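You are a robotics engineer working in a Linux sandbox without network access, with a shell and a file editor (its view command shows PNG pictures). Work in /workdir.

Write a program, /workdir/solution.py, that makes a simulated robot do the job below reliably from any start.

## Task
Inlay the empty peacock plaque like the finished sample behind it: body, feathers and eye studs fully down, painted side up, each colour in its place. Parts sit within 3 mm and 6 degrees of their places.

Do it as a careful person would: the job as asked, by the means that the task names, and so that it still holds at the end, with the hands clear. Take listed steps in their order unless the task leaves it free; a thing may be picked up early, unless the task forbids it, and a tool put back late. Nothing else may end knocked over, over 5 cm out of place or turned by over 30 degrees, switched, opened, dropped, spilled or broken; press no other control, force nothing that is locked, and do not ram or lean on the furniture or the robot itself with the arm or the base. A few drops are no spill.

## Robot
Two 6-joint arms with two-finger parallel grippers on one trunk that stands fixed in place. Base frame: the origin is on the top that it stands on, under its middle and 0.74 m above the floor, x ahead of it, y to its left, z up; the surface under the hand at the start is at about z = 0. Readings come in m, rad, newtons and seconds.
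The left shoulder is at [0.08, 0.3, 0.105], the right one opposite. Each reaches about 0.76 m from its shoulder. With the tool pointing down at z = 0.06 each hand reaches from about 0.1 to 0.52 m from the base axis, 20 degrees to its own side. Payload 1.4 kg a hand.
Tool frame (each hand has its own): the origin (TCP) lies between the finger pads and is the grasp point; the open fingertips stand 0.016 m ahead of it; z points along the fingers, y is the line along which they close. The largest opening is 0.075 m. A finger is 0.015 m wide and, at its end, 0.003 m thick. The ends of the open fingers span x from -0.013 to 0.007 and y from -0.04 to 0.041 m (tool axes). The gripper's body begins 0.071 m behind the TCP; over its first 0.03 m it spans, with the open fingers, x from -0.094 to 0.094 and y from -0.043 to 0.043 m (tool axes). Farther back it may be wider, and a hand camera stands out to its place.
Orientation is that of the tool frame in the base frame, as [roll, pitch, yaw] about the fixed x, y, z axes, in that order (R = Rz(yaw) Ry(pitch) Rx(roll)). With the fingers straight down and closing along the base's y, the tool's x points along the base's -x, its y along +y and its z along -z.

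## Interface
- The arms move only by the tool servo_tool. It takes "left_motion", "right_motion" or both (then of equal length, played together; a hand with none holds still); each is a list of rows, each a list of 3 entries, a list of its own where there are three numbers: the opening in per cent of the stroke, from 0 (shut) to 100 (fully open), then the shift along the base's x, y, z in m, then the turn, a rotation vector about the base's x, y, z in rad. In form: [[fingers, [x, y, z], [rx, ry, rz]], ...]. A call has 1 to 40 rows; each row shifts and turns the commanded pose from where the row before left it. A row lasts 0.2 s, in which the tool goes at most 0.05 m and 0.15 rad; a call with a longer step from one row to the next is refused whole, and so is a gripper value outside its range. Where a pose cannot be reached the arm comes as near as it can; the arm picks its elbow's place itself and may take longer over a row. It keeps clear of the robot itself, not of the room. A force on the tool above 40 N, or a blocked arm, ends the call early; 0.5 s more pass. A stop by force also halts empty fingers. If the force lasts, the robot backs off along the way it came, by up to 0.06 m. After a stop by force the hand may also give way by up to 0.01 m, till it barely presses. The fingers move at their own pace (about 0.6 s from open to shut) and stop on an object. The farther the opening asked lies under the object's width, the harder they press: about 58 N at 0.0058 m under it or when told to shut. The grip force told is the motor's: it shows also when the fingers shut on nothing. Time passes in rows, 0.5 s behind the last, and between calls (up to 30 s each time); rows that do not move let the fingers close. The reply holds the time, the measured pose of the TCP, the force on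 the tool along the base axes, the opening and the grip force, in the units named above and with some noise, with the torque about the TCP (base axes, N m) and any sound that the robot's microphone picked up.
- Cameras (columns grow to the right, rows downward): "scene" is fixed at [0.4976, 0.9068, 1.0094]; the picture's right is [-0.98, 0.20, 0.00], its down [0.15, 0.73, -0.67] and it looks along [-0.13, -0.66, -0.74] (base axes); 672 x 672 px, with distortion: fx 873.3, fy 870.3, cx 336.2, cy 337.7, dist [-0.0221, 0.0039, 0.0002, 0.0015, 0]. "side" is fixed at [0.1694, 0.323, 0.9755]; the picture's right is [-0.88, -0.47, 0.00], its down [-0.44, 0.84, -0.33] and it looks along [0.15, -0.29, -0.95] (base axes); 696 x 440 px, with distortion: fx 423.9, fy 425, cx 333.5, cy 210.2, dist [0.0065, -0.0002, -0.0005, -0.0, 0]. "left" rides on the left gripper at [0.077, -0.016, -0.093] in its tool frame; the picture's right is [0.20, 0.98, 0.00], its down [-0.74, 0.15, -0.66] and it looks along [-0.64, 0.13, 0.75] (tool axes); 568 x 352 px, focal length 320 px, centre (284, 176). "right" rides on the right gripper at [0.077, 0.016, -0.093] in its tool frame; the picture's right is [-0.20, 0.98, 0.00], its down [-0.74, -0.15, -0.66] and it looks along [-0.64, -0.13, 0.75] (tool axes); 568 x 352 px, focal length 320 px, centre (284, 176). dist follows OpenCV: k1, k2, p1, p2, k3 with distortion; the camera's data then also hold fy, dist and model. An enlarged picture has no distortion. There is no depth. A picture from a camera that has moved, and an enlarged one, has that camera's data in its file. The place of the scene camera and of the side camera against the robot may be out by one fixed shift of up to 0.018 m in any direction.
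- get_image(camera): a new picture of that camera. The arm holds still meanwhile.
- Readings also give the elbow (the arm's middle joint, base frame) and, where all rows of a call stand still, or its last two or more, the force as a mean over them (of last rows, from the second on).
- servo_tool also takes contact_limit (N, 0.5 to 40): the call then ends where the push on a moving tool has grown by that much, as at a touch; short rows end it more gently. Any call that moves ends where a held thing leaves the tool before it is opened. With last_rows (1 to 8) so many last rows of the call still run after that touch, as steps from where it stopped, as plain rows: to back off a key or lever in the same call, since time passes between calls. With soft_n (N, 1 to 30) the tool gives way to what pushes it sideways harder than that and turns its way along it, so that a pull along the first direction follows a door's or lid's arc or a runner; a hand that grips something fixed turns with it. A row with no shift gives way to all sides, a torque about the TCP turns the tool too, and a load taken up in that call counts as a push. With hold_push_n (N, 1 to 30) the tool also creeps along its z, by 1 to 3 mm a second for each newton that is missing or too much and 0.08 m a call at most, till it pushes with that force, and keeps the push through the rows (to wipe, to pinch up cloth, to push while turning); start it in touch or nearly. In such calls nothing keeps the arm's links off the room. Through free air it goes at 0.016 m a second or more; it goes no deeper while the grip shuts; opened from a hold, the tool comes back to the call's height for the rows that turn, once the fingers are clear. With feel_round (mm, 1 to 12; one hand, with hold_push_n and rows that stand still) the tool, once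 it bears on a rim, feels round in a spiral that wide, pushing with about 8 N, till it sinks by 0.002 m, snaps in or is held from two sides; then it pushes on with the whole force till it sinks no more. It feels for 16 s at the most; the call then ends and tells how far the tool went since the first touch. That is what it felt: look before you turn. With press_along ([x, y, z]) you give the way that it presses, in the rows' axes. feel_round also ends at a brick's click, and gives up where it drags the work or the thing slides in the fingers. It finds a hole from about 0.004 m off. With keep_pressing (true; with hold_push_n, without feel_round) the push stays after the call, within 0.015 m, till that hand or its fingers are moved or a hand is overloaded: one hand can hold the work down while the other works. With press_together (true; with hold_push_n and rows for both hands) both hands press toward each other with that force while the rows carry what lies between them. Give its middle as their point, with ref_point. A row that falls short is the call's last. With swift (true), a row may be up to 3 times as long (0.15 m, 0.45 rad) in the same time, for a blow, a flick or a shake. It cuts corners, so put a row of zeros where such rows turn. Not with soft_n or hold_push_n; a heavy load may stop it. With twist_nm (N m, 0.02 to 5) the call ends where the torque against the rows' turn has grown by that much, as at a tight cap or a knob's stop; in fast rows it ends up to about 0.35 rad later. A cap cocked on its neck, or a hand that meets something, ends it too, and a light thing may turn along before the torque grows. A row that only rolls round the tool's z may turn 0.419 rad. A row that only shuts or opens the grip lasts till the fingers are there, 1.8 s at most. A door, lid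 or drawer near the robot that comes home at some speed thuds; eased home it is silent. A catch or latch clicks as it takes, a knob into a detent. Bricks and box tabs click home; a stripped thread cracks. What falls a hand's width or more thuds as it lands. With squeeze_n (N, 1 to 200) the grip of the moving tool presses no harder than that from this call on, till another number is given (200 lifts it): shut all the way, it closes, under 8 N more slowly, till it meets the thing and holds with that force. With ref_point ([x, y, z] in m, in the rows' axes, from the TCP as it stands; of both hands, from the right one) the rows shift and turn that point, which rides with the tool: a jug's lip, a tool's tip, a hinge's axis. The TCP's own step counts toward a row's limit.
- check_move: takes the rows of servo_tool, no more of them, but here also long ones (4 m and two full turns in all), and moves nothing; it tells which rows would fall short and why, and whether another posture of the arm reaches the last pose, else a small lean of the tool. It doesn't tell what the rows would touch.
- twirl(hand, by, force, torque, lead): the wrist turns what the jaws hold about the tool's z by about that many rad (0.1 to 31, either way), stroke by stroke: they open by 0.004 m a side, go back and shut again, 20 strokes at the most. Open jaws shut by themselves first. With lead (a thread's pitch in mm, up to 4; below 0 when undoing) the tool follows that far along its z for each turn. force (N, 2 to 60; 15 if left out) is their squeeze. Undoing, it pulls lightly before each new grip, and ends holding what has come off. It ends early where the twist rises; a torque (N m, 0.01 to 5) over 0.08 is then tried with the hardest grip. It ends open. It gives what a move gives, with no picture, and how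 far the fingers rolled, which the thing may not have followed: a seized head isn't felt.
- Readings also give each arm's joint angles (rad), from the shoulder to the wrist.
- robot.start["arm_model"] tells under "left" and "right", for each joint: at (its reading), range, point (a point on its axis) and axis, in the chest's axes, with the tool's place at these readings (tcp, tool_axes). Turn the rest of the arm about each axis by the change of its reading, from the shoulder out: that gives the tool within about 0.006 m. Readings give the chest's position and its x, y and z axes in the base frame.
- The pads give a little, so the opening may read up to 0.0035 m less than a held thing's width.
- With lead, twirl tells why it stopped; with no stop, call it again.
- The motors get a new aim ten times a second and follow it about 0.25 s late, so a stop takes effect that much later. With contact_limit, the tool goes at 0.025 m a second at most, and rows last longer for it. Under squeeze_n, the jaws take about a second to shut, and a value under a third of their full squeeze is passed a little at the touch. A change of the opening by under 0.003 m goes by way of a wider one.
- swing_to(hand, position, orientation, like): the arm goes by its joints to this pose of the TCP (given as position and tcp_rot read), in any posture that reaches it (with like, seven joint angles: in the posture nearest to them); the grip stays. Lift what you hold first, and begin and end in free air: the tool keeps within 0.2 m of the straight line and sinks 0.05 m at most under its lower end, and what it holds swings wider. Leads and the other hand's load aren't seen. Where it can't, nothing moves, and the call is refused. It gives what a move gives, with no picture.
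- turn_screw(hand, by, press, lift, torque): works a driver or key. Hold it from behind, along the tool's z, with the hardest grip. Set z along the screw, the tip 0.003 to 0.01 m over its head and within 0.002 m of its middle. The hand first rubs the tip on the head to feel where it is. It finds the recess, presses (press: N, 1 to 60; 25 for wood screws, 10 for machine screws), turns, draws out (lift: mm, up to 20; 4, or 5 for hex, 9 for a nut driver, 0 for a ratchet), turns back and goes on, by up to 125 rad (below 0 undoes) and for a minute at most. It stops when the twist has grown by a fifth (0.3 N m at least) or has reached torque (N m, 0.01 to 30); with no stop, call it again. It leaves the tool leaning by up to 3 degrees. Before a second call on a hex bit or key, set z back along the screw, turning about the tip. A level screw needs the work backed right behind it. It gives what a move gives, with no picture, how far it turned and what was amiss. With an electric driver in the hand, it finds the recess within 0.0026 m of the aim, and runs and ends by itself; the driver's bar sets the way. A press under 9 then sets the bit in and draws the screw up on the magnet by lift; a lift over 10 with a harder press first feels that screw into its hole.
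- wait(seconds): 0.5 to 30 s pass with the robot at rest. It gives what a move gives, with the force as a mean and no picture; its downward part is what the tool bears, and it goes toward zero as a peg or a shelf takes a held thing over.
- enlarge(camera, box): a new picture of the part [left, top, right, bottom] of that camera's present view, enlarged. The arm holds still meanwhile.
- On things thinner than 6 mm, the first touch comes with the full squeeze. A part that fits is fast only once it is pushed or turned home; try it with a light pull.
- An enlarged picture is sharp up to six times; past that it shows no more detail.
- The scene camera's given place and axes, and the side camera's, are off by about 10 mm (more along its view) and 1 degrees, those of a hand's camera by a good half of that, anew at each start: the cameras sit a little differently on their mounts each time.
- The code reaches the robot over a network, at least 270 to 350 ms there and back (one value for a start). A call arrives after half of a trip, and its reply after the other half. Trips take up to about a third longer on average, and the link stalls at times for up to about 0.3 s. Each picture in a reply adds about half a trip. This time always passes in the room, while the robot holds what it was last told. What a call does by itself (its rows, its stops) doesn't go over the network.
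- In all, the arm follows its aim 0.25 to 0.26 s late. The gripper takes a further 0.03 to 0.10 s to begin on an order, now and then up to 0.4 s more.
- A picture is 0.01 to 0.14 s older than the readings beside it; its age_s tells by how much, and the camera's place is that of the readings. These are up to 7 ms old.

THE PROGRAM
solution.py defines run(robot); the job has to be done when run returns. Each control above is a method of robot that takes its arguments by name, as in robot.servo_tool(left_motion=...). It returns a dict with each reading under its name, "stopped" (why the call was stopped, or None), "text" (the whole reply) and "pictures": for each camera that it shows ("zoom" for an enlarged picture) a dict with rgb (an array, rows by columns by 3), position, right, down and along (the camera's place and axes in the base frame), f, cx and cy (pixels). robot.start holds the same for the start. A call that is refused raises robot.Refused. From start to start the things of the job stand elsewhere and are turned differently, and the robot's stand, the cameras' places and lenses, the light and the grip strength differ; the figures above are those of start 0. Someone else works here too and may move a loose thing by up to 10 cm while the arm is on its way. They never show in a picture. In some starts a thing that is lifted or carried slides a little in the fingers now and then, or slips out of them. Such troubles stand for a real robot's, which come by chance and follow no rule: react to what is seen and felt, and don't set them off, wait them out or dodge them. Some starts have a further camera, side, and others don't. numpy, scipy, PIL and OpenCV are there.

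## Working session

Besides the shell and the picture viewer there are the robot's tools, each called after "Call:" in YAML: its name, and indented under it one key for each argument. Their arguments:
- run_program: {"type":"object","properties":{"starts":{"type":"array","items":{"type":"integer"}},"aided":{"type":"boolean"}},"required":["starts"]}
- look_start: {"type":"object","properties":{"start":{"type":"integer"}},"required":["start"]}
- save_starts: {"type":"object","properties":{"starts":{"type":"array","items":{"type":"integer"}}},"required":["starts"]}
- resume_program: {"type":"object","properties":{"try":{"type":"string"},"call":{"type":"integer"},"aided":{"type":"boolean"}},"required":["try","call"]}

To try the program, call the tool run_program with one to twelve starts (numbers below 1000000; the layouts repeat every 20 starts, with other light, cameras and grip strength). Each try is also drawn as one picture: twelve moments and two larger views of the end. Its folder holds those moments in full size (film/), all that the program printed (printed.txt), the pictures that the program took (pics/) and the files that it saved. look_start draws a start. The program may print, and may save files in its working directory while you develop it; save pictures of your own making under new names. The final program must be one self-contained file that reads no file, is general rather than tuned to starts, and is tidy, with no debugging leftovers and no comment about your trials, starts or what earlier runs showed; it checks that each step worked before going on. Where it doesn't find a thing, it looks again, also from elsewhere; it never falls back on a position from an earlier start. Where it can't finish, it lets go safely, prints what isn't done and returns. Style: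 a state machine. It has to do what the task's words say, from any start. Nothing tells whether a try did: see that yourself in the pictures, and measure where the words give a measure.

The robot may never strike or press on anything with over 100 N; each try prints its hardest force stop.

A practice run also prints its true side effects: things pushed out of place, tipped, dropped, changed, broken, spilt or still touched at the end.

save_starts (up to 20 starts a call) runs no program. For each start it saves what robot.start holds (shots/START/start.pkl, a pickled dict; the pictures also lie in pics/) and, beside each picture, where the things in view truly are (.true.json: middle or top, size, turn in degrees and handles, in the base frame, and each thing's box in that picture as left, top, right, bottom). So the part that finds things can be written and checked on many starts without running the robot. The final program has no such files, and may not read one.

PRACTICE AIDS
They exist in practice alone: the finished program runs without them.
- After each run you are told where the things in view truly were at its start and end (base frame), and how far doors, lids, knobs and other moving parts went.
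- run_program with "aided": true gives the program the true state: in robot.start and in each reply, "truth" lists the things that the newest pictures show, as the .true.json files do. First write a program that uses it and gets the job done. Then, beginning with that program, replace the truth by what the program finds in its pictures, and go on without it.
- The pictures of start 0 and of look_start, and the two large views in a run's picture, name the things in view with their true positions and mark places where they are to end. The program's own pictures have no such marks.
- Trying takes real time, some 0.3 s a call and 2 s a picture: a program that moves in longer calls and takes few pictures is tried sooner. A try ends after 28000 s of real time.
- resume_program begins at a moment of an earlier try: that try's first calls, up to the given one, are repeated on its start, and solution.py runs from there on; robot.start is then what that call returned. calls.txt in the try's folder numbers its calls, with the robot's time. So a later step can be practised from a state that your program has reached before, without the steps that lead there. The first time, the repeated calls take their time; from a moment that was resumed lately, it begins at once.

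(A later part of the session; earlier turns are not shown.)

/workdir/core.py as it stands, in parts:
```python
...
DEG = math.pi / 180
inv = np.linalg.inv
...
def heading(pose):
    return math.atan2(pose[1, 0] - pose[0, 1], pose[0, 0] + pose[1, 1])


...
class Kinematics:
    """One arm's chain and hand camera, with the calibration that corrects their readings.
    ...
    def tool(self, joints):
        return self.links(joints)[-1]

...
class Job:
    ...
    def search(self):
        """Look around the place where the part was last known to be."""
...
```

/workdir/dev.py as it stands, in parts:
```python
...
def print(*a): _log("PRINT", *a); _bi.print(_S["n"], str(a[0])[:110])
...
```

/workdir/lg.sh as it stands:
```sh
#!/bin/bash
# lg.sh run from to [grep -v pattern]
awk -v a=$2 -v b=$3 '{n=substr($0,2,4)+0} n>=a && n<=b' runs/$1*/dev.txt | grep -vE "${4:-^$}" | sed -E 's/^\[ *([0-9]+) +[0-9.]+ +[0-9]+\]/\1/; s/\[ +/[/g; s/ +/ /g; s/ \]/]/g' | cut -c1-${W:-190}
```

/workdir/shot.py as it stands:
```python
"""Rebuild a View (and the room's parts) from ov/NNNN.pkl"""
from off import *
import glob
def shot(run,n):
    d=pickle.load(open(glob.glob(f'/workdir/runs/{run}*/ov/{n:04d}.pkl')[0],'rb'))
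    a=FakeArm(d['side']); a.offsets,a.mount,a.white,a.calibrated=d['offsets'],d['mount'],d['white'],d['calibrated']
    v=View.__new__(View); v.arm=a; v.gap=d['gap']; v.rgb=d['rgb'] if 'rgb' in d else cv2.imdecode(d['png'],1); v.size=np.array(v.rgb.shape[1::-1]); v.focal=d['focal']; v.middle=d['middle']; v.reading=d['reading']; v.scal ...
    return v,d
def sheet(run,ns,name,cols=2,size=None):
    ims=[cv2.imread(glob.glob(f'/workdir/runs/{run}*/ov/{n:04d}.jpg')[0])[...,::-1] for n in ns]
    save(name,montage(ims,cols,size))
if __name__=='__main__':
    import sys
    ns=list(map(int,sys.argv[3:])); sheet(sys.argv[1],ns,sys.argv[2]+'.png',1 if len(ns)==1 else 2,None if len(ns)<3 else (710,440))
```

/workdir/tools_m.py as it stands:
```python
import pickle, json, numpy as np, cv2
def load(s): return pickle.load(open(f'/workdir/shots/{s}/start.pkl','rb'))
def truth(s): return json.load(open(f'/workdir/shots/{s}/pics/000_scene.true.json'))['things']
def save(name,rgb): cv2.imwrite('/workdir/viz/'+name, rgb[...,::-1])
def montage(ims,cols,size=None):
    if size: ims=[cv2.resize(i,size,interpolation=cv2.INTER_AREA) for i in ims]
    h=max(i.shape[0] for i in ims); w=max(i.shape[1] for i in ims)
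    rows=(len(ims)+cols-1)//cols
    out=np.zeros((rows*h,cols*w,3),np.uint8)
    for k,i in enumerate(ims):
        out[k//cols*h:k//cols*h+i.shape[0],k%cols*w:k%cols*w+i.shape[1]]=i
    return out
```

```bash
cd /workdir && cat > an12.py <<'EOF'
from off import *
import sys
out=pickle.load(open(sys.argv[1],'rb'))
for name,side in(('left',1),('right',-1)):
    k=Kinematics(side); O=[o for o in out if o[0]==name]
    if not O: continue
    q0=O[0][2]; print(name,q0/DEG)
    for o in O:
        if o[1] in('loop','hold') and (name=='left'): print(o[1][0],(o[2]-q0)/DEG,(o[3]-o[2])/DEG)
    for tag in dict.fromkeys(o[1] for o in O):
        if tag in('loop','hold'): continue
        E=np.array([(o[3]-o[2])/DEG for o in O if o[1]==tag]); P=np.array([np.r_[(k.tool(o[3])-k.tool(o[2]))[:3,3]*1e3,heading(k.tool(o[3])@inv(k.tool(o[2])))/DEG] for o in O if o[1]==tag])
        print(f'{tag:12s} joints',E.mean(0),E.std(0),'xyz',P.mean(0),P.std(0))
EOF
python3 an12.py runs/012*/exp.pkl
```

```text
left [-30.65   9.79  13.05 -21.92  -0.06 -67.24]
l [0. 0. 0. 0. 0. 0.] [-0.07 -0.28 -0.04 -0.03  0.14  0.07]
l [ 0.   0.2  0.2 -0.2 -0.2  0. ] [ 0.07 -0.21 -0.23 -0.01 -0.01  0.04]
l [ 0.   0.4  0.4 -0.4 -0.4  0. ] [ 0.04 -0.37 -0.04 -0.24  0.18  0.07]
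l [ 0.   0.6  0.6 -0.6 -0.6  0. ] [-0.17 -0.55  0.29 -0.49  0.47  0.05]
l [ 0.   0.8  0.8 -0.8 -0.8  0. ] [-0.01 -0.38  0.01 -0.19  0.26  0.  ]
l [ 0.  1.  1. -1. -1.  0.] [-0.03 -0.35 -0.09 -0.17  0.08  0.01]
l [ 0.   1.2  1.2 -1.2 -1.2  0. ] [-0.21 -0.13 -0.31  0.03  0.36  0.08]
l [ 0.   1.4  1.4 -1.4 -1.4  0. ] [-0.05 -0.27 -0.19 -0.01  0.13  0.02]
l [ 0.   1.2  1.2 -1.2 -1.2  0. ] [-0.06 -0.18  0.11 -0.31 -0.02  0.03]
l [ 0.  1.  1. -1. -1.  0.] [-0.02  0.08  0.15 -0.29 -0.21 -0.02]
l [ 0.   0.8  0.8 -0.8 -0.8  0. ] [-0.15  0.24  0.3  -0.47 -0.01  0.13]
l [ 0.   0.6  0.6 -0.6 -0.6  0. ] [-0.11  0.51  0.11 -0.25 -0.26  0.09]
l [ 0.   0.4  0.4 -0.4 -0.4  0. ] [ 0.08  0.22  0.07 -0.41 -0.04  0.08]
l [ 0.   0.2  0.2 -0.2 -0.2  0. ] [ 0.14  0.12  0.26 -0.5  -0.27 -0.03]
l [0. 0. 0. 0. 0. 0.] [-0.11  0.27  0.36 -0.61 -0.02  0.22]
l [ 0.  -0.2 -0.2  0.2  0.2  0. ] [-0.04  0.46  0.11 -0.24 -0.26  0.15]
l [ 0.  -0.4 -0.4  0.4  0.4  0. ] [-0.17  0.44 -0.02 -0.28 -0.05  0.29]
l [ 0.  -0.6 -0.6  0.6  0.6  0. ] [-0.03  0.6   0.1  -0.34 -0.2   0.26]
l [ 0.  -0.8 -0.8  0.8  0.8  0. ] [ 0.01  0.75 -0.23 -0.09 -0.41  0.22]
l [ 0. -1. -1.  1.  1.  0.] [-0.16  0.38 -0.08 -0.24 -0.18  0.27]
l [ 0.  -1.2 -1.2  1.2  1.2  0. ] [ 0.12  0.44  0.09 -0.28 -0.38  0.28]
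l [ 0.  -1.4 -1.4  1.4  1.4  0. ] [-0.12  0.18  0.22 -0.38 -0.14  0.11]
l [ 0.  -1.6 -1.6  1.6  1.6  0. ] [-0.03  0.29  0.32 -0.39 -0.34  0.01]
l [ 0.  -1.8 -1.8  1.8  1.8  0. ] [-0.12  0.54 -0.21 -0.11 -0.27 -0.01]
l [ 0.  -1.6 -1.6  1.6  1.6  0. ] [ 0.12  0.25 -0.2  -0.04 -0.07 -0.03]
l [ 0.  -1.4 -1.4  1.4  1.4  0. ] [-0.15 -0.02 -0.23 -0.04  0.17  0.01]
l [ 0.  -1.2 -1.2  1.2  1.2  0. ] [-0.18 -0.21 -0.11 -0.02 -0.    0.05]
l [ 0. -1. -1.  1.  1.  0.] [-0.1  -0.33 -0.1  -0.1   0.2   0.2 ]
l [ 0.  -0.8 -0.8  0.8  0.8  0. ] [-0.27 -0.51 -0.09 -0.13  0.4   0.26]
l [ 0.  -0.6 -0.6  0.6  0.6  0. ] [-0.31 -0.48 -0.   -0.15  0.28  0.3 ]
l [ 0.  -0.4 -0.4  0.4  0.4  0. ] [-0.3  -0.47  0.01 -0.26  0.44  0.29]
l [ 0.  -0.2 -0.2  0.2  0.2  0. ] [-0.13 -0.61  0.12 -0.3   0.21  0.24]
h [ 0.  -0.2 -0.2  0.2  0.2  0. ] [-0.19 -0.43  0.21 -0.36  0.25  0.3 ]
h [ 0.  -0.2 -0.2  0.2  0.2  0. ] [-0.19 -0.43  0.23 -0.38  0.25  0.3 ]
h [ 0.  -0.2 -0.2  0.2  0.2  0. ] [-0.19 -0.43  0.23 -0.38  0.25  0.3 ]
h [ 0.  -0.2 -0.2  0.2  0.2  0. ] [-0.17 -0.33  0.11 -0.25  0.2   0.28]
ritual       joints [-0.05 -0.36 -0.03 -0.24  0.19 -0.03] [0.12 0.15 0.25 0.22 0.12 0.12] xyz [ 1.29 -0.42  1.94 -0.08] [0.29 0.55 0.65 0.13]
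ritual+down  joints [-0.02 -0.23 -0.17 -0.11  0.19 -0.02] [0.09 0.06 0.16 0.2  0.11 0.06] xyz [ 1.47 -0.34  1.89 -0.04] [0.4  0.42 0.49 0.1 ]
shake        joints [-0.03  0.05  0.1  -0.45  0.03 -0.04] [0.1  0.15 0.15 0.15 0.06 0.13] xyz [ 1.18 -0.79 -0.77 -0.08] [0.65 0.44 0.76 0.09]
shake+down   joints [-0.05 -0.17 -0.2  -0.08  0.03 -0.02] [0.09 0.16 0.1  0.1  0.04 0.08] xyz [ 1.19 -0.88  1.61 -0.08] [0.46 0.37 0.82 0.09]
shakedown    joints [-0.05 -0.11 -0.21 -0.07  0.02 -0.09] [0.05 0.12 0.14 0.15 0.09 0.1 ] xyz [ 1.21 -0.94  1.36 -0.14] [0.5  0.31 0.59 0.1 ]
right [ 42.4   34.46 -21.51 -12.96  -0.34 -25.4 ]
ritual       joints [-0.24  0.44 -0.32  0.42  0.39  0.53] [0.12 0.11 0.18 0.13 0.06 0.16] xyz [ 0.03 -1.08 -1.18  0.29] [0.45 0.77 0.67 0.09]
ritual+down  joints [-0.17  0.31 -0.42  0.44  0.4   0.42] [0.1  0.13 0.26 0.22 0.07 0.16] xyz [-0.06 -0.41  0.01  0.25] [0.48 0.53 0.85 0.12]
shake        joints [-0.05  0.01  0.01  0.08  0.06  0.25] [0.11 0.06 0.21 0.14 0.08 0.08] xyz [-0.13 -0.53 -0.01  0.21] [0.58 0.47 0.73 0.1 ]
shake+down   joints [-0.07 -0.   -0.27  0.36  0.06  0.27] [0.1  0.08 0.15 0.09 0.07 0.09] xyz [ 0.   -0.64  1.29  0.19] [0.49 0.4  0.77 0.11]
shakedown    joints [-0.01  0.12 -0.36  0.33  0.04  0.18] [0.09 0.11 0.27 0.18 0.07 0.1 ] xyz [ 0.07 -0.01  0.82  0.18] [0.41 0.57 0.96 0.06]
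```

```bash
cd /workdir && cat > ins.py <<'EOF'
import sys,re,glob
for r in sys.argv[1:]:
  for f in sorted(glob.glob(f'/workdir/runs/{r}*/dev.txt')):
    print(f.split('/')[-2]); state=''; cur=''; last=''
    for l in open(f):
        m=re.search(r'STATE (\w+) ?(.*)',l)
        if m:
            state=m[1]
            if state=='APPROACH': seat=' '.join(m[2].split()[:2])+' '+re.search(r'(left|right) tilt \d+',l)[0].replace(' tilt ','')
            if state=='INSERT': cur=f"{l[1:5]} {seat:18s}"
            elif state not in('RELEASE','CHECK') and cur: print(re.sub(r'\[ +','[',re.sub(' +',' ',cur))[:230]); cur=''
        elif state=='INSERT' and 'servo' in l:
            m=re.search(r'rel \[(.*?)\]',l); v=m[1].split() if m else []
            cur+=f" {'W' if int(l.split('servo')[1].split()[1])>=20 else '>'}({' '.join(v[:3])})"
        elif state=='CHECK' and 'seated' in l: cur+=' ='+l.split('seated')[1].split(None,1)[1].strip()
EOF
python3 ins.py 010
```

```text
010_start101
010_start103
 89 the body right8 >(0.6 0. -0.2) >(0.2 0.3 -0.5) =[-0.4 0.4 0.2 0.2 0.5 -0.3] True
 110 feather 6 right0 >(-1.1 0.2 2.5) >(-1.2 0.7 1.9) =[-0.3 0.6 -0.2 -0.1 -0.4 0.4] True
 141 feather 5 left8 >(-0.3 1.5 2.4) >(0. -0.5 1.3) =[0.9 0.5 -1. 1.6 0.4 -0.7] True
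 167 feather 1 left0 >(-0.6 -1.5 4.2) >(-0.5 -1.7 4.) =[-0.4 1.1 -0.3 -1.9 1.8 0.5] True
 190 feather 2 left0 >(0.5 -2.2 7.2) W(-0.5 -0.4 2.5) >(-0.4 -0.4 2.3) =[-0.8 -0. -0. -0.8 1. -0.4] True
 216 feather 3 left8 >(0.2 0.2 4.9) >(0.3 -0.1 0.2) =[0.3 -0.5 -1.1 0.1 0.8 0. ] True
 246 feather 4 left8 >(-0.4 -0.3 1.9) >(-0.5 -0.5 1.6) =[-0.1 0.2 -0.2 -0.4 1. 0. ] True
 292 stud 1 left0 >(-2.5 -1.6 14.6) >(-1.8 -1.5 1.5) =[0.3 -0.3 -4.6 1. -1.6 -0. ] True
 332 stud 2 left0 >(-0.6 -0.9 14.7) >(-0.8 -1.2 3.9) =[0.2 -0.2 -1.4 -0.3 0. 0. ] True
 376 stud 3 left0 >(0.1 -0. 16.9) >(1. 1.4 15.7) =[-0.3 -0.6 13.6 3.8 -14.3 0.1] False
 401 stud 3 left8 >(-0.3 0.1 12.3) >(0.2 0.1 1.4) =[0.1 0. -1.1 -0.4 0.7 -0. ] True
 432 stud 4 right10 >(0.5 -1. 8.7) >(-1. 0.1 2.) =[-0.8 -0. -1.4 -1. 0.5 0. ] True
 462 stud 6 right0 >(-0.3 -0.4 12.6) >(-0.2 -0.1 2.3) =[-0.2 -0.2 -1.2 -0.1 -0.1 0. ] True
 488 stud 5 right0 >(0.1 1.3 18.) W(-1.3 -0.5 12.3) >(-0.2 -1.3 2.6) =[0. 0. -0.8 -0.3 0.4 -0. ] True
010_start104
 104 the body right20 >(-0.5 0.5 4.2) >(1. 0.8 3.7) =[-1.9 1.2 5.4 7.2 -3.4 5.2] False
 127 the body left0 >(1.6 -1. 7.3) W(1.2 -0.9 7.2) >(-1.8 0.6 6.7) >(-0.2 -0.3 13.6)
 138 the body left0 >(2.6 -1.4 6.9) W(2.1 -2.3 6.8) >(-0.7 1.8 7.8) >(-0.7 0.6 14.1)
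 150 the body left0 >(1.7 -0.9 7.4) W(2.1 -1.4 7.5) >(-2.4 0.8 6.) >(-0. 0.1 14.9)
 159 the body left0 >(2.2 -1.2 7.3) W(1.2 -2.1 6.9) >(-1.6 1.5 7.8) >(-0.8 0.6 13.5)
 190 the body left0 >(0.4 -0.5 6.9) W(0.3 0.5 1.2) >(0. 0.1 -0.1) =[0.5 -0.2 0. -0.5 0.5 -0.2] True
 217 feather 1 left0 >(0.1 -1.2 6.6) W(1.1 -0.1 2.1) >(0.9 -0.4 1.4) =[-0.1 -0.5 0. -0.9 1. 0.1] True
 242 feather 2 left0 >(0.6 -0.7 3.4) >(0.4 -0.8 -0.2) =[0.6 -1. -1.4 -0.8 1.3 -0.5] True
 272 feather 3 left0 >(-0. -0.2 3.) >(0.3 -0.3 2.5) =[0.5 0.4 -0.9 0. 1.2 0.1] True
 294 feather 4 left0 >(1.7 -0.3 6.) W(0.1 -1.6 -0.1) >(0.5 -1.5 -0.9) =[-0.2 -0.3 -0.2 -0.6 1. -0.2] True
 322 feather 5 left22 >(3.4 0.4 7.1) W(5.4 1.6 7.3) >(-3. -0.7 6.8) >(-1.3 -0.5 13.9)
 336 feather 5 left22 >(1.6 -0.6 8.6) W(5.7 1.3 8.6) >(-4.4 -0.9 6.7) >(-1.8 -1.1 11.6)
 351 feather 5 left22 >(-0. 0.2 2.9) >(0.9 -0.6 -0.5) =[0.2 0.1 -0. -0.4 1. -0. ] True
 372 feather 6 right8 >(0.2 0.7 1.7) >(-0.9 -0.3 1.4) =[-0.1 -0.4 -0.4 0.6 -0.7 0.2] True
 400 stud 6 right10 >(-0.2 -0.2 13.1) >(-1. 1.4 3.1) =[-0.6 0.1 -0.5 -0.6 0.7 -0. ] True
 426 stud 5 left10 >(1.6 -0.9 17.5) >(1.4 -2.2 15.5) =[1.1 1.1 14.8 -11.3 -15.9 0.2] False
 472 stud 5 left0 >(2. -1.2 14.2) >(1.9 -0.9 1.2) =[0.1 0.4 -1. 0. 0.4 0. ] True
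 516 stud 1 left0 >(-0.3 -0.2 13.4) >(-0.4 -0.3 0.3) =[0.2 0. -1. 0.5 -0.1 -0. ] True
 558 stud 2 left0 >(-0.7 -1.2 15.2) >(-0.4 -1.7 0.4) =[0.4 0.3 -0.6 0.2 0.5 0. ] True
 607 stud 3 left0 >(-0.4 -0.6 13.5) >(-0.1 -1.1 2.3) =[-0.3 0.3 -1.3 -0.1 -0.4 -0. ] True
 650 stud 4 left0 >(-1. -0.8 12.8) >(-0.6 -1. 2.6) =[0.4 -0. -0.8 0.2 -0. -0. ] True
010_start106
 99 the body left0 >(0.8 -0.8 4.3) >(0.3 -1. 0.6) =[0.2 -0.4 0.2 -0.5 0.5 0.1] True
 122 feather 1 left0 >(-0.2 -0.5 3.) >(-0.3 -0.8 2.1) =[-0.1 -0.1 0.4 0.1 -0.8 -0.8] True
 149 feather 2 left0 >(0.2 -1.3 4.2) >(-0.9 -1.5 2.8) =[-0.6 0.7 -0.1 -0.1 0.7 0.5] True
 176 feather 3 left8 >(-0.6 -0.4 1.3) >(-0.4 -0.4 1.1) =[-0.5 0.2 0.1 0.1 0.7 -0.5] True
 216 feather 4 right16 >(-0.2 -0. 2.6) >(-0.3 0.3 2.2) =[-0.6 0.7 -0.4 0.1 1.3 0.2] True
 242 feather 6 right0 >(-0.3 0.7 4.) >(-0.7 1. 1.3) =[0. 0.1 -0. 0. -0.7 0.3] True
 269 feather 5 left16 >(2.4 -0.2 9.1) W(4.8 -0.8 9.2) >(-3.4 0.5 6.4) >(-0.2 0.2 14.3)
 283 feather 5 left16 >(-0.4 0.6 0.7) >(-0.1 0.4 -0.) =[-0.2 0.3 0.3 -0.3 0.5 -0.6] True
 312 stud 1 right20 >(0.1 -0.7 7.6) >(-1.7 -1. 4.1) =[-0.2 0. -4.7 -0.3 1.7 -0. ] True
 332 stud 6 right0 >(0.2 0.4 16.9) >(0.1 0.7 16.1)
 360 stud 5 right0 >(0.3 -0.4 11.9) >(-0.5 -0.3 0.3) =[-0.2 0.3 -1.2 -0.8 -0.4 0. ] True
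 386 stud 4 right10 >(1. -0.6 14.4) >(-0.2 0.8 2.3) =[-0.3 -0.5 -1.3 -0.2 -0.8 0. ] True
```

```bash
cd /workdir && python3 -c "
from tools_m import *
print(truth(3)[:3])"; ./lg.sh 010_start103 364 382 "det " | cut -c1-170; ./lg.sh 010_start106 324 339 "det " | grep -E "look|fit" | cut -c1-170; python3 - <<'EOF'
from shot import *
import os
def last(run,n): return max(int(f[-8:-4]) for f in glob.glob(f'runs/{run}/ov/*.jpg') if int(f[-8:-4])<=n)
ims=[cv2.imread(f'runs/{r}/ov/{last(r,n):04d}.jpg')[...,::-1] for r,n in [('010_start103',376),('010_start103',382),('010_start106',332),('010_start106',339)]]
save('c3_d.png',montage(ims,2,(780,483)))
EOF
```

```text
[{'name': 'peacock body', 'centre': [0.607, -0.113, 0.01], 'size': [0.044, 0.089, 0.02], 'yaw': -86.0, 'tilt': 0, 'foot_top_z': [0.0, 0.02]}, {'name': 'tail feather', 'centre': [0.514, 0.367, 0.01], 'size': [0.041, 0.087, 0.02], 'yaw': -21.0, 'tilt': 0, 'foot_top_z': [0.0, 0.02], 'box': [279, 242, 298, 269]}, {'name': 'eye stud', 'centre': [0.442, -0.145, 0.016], 'size': [0.02, 0.02, 0.032], 'yaw': -51.0, 'tilt': 0, 'foot_top_z': [0.0, 0.032], 'box': [426, 363, 438, 383]}]
364 servo l 8 g45 [0.2 1.2 -4.4] [0.5 0.2 0.] -> [141.8 -45.8 35.] F [-0.9 0.3 -1.4] gap 33.5 
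365 servo l 3 g0 [0. 0. 0.] [0. 0. 0.] -> [141.8 -46.4 35.4] F [0.1 -1.1 -0.2] gap 18.7 {'squeeze_n': 30.0} 
366 servo l 4 g0 [0. -0.1 20.] [-0. -0. 0.] -> [141.7 -45.6 52.1] F [-0.2 -0.1 -1.4] gap 18.7 
366 STATE CARRY 
367 servo l 3 g0 [0. -0.1 37.3] [-0. -0. 0.] -> [141.8 -45.7 88.5] F [-0.1 0.4 -1.9] gap 18.7 
368 servo l 28 g0 [288. 158.4 -0.5] [3.7 -1.4 149.] -> [429.5 111.9 91.2] F [-0.1 0. -0.3] gap 18.5 
369 servo l 8 g0 [0.2 0.8 -8.2] [-0.5 0.3 0.4] -> [430.1 113.3 84.8] F [0.4 -0.8 0.5] gap 18.5 
369 STATE ALIGN 
370 look l x1.8 q [-20. 33. -19. -11. -1. 98.]
370 fit sight_held pink [434.2 100.8 52.2 -0.1 1.1 -135.3] moved [-0.1 -0.7 1.1 -0.8 0.6 -0.] s0.98 n40
370 fit sight_seat teal [432.1 102.1 19.5 -0.7 0.2 13.5] moved [-1.3 1.8 -0.5 -0.7 0.3 -0.7] s0.88 n123
371 servo l 9 g0 [-1.7 1.1 -6.4] [-1.5 -0.4 0.] -> [427.3 114. 78.] F [-3.1 0.6 -1.7] gap 18.5 rel [1.2 -0.4 25.6 -0.2 0.1 -0.3] 
372 servo l 8 g0 [1.1 0.4 0.4] [-0.2 -0. 0.3] -> [428.9 113.7 77.7] F [1.9 0.3 0.4] gap 18.5 rel [0.4 1.1 25.3 0.1 -0. 0.2] 
373 servo l 8 g0 [-0.5 0.7 0.7] [0.1 0.1 -0.2] -> [428.8 114.6 78.4] F [0.5 -0.6 -0.2] gap 18.5 rel [-0.2 0.3 26. -0.1 0. 0.] 
374 look l x1.8 q [-20. 32. -16. -15. -2. 98.]
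374 fit sight_held pink [432.9 101.8 45.9 -0.5 -0.6 -135.3] moved [0. 0. 0.1 -0. -0. -0.] s1.00 n41
374 fit sight_seat teal [432. 102. 19.3 -0.7 0.2 13.4] moved [-1.4 1.7 -0.7 -0.6 0.3 -0.8] s0.92 n115
375 servo l 8 g0 [-0.6 -0.3 -0.3] [-0. -0.1 -0.] -> [428.3 114.5 78.7] F [-2.4 0.6 -1.3] gap 18.5 rel [0.1 0.1 26.6 0.1 -0.1 -0.] 
376 look l x1.8 q [-20. 32. -15. -15. -2. 97.]
376 fit sight_held pink [432.6 101.6 46.3 -0.4 -0.8 -135.4] moved [-0. -0. -0. -0.1 0. -0.] s1.00 n41
376 fit sight_seat teal [432.1 101.7 19.3 -0.7 0.2 13.4] moved [-1.4 1.4 -0.7 -0.6 0.3 -0.8] s0.92 n115
376 STATE INSERT 
377 servo l 9 g0 [0. -0.5 -14.6] [0.1 0. -0.1] -> [428.1 114.2 68.9] F [1.7 -0.5 3.1] gap 18.5 rel [0.1 -0. 16.9 0.2 0.1 0.] 
378 servo l 8 g0 [0. 0. -18.] [0. 0. 0.] -> [428.1 113.3 67.6] F [3.5 0.5 10.6] gap 18.5 rel [1. 1.4 15.7 1.7 -0.4 0.1] 
378 STATE RELEASE 
379 servo l 2 g0 [0. 0. 4.] [0. 0. 0.] -> [428.2 113. 67.9] F [-0.3 1.6 7.] gap 18.5 
380 servo l 3 g35 [0. 0. 0.] [0. 0. 0.] -> [426.9 114.6 55.4] F [-2.5 1.8 0.6] gap 26.7 {'squeeze_n': 30.0} 
381 servo l 6 g35 [0.2 -0.1 55.] [0. -0. -0.] -> [427.9 113. 103.8] F [-5.4 1.7 -2.9] gap 26.5 
381 STATE CHECK 
382 look l x2.4 q [-20. 32. -21. -9. -3. 98.]
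382 fit sight_seat teal [432.1 100.2 19.2 -0.9 -0. 13.6] moved [-1.8 -0. -0.8 -0.9 0.1 -0.5] s0.90 n101
382 fit check pink [431.5 100.9 20.2 -4.9 -2. -135.3] moved [-0.1 -0.9 1. -0.7 -3.6 0.] s0.42 n23
382 fit check pink [431.8 101. 32.7 -15.3 -12.5 -134.3] moved [-0.2 -1.1 -2.2 2.5 -13.9 0.2] s0.80 n56
382 fit check pink [431.7 100.8 32.7 -15.8 -13.2 -133.9] moved [-0.3 -0.8 -6.5 4.2 -14.9 0.4] s0.80 n56
382 seated stud [-0.3 -0.6 13.6 3.8 -14.3 0.1] False
382 PRINT the pink part is not down in the seat of stud 3
382 STATE CHOOSE missing {} known 13
382 STATE APPROACH stud 3 pink at [431.8 101. 32.7 -15.3 -12.5 -134.3] seat left tilt 8 cost 0.7 goal [433.8 100.6 20. -0. -0. -150.8]
330 look r x2.2 q [39. 28. -12. -17. -1. 1.]
330 fit sight_held pink [342.5 -84.6 50.1 -0.5 -0.5 25.] moved [1.5 0.1 -0.7 -0.6 -0.3 -0.] s0.71 n29
330 fit sight_seat purple [338.1 -86. 18.6 -0.4 0.4 -79.9] moved [-0.2 -3.3 -1.4 -0.5 -0. 0.4] s0.90 n119
332 look r x2.2 q [39. 28. -10. -18. 0. 1.]
332 fit sight_held pink [337.8 -85.5 43.7 0.3 0.8 24.9] moved [0.1 0. -0.1 0.2 -0. -0.] s0.85 n35
332 fit sight_seat purple [338.1 -85.9 18.3 -0.3 0.3 -79.9] moved [-0.3 -3.3 -1.7 -0.4 0. 0.3] s0.85 n102
339 look r x2.6 q [39. 27. -19. -9. 0. 1.]
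339 fit sight_seat purple [337.7 -86.7 18.3 -0.2 0.4 -80.1] moved [0.4 -3.9 -1.7 -0.4 0.1 0.2] s0.90 n114
339 fit check pink [338. -86.5 20.8 -0.3 1.8 24.9] moved [0.4 0.1 2.4 -0.1 1.5 -0.] s0.40 n19
339 fit check pink [339.8 -85. 33.8 0.3 8.3 25.2] moved [1.7 -0.6 -0.6 1.4 8.6 0.3] s0.43 n30
339 fit check pink [340.1 -85.5 30.1 -4.4 14.4 24.8] moved [2.8 0. -8.2 -1.4 14.6 -0.] s0.45 n29
```

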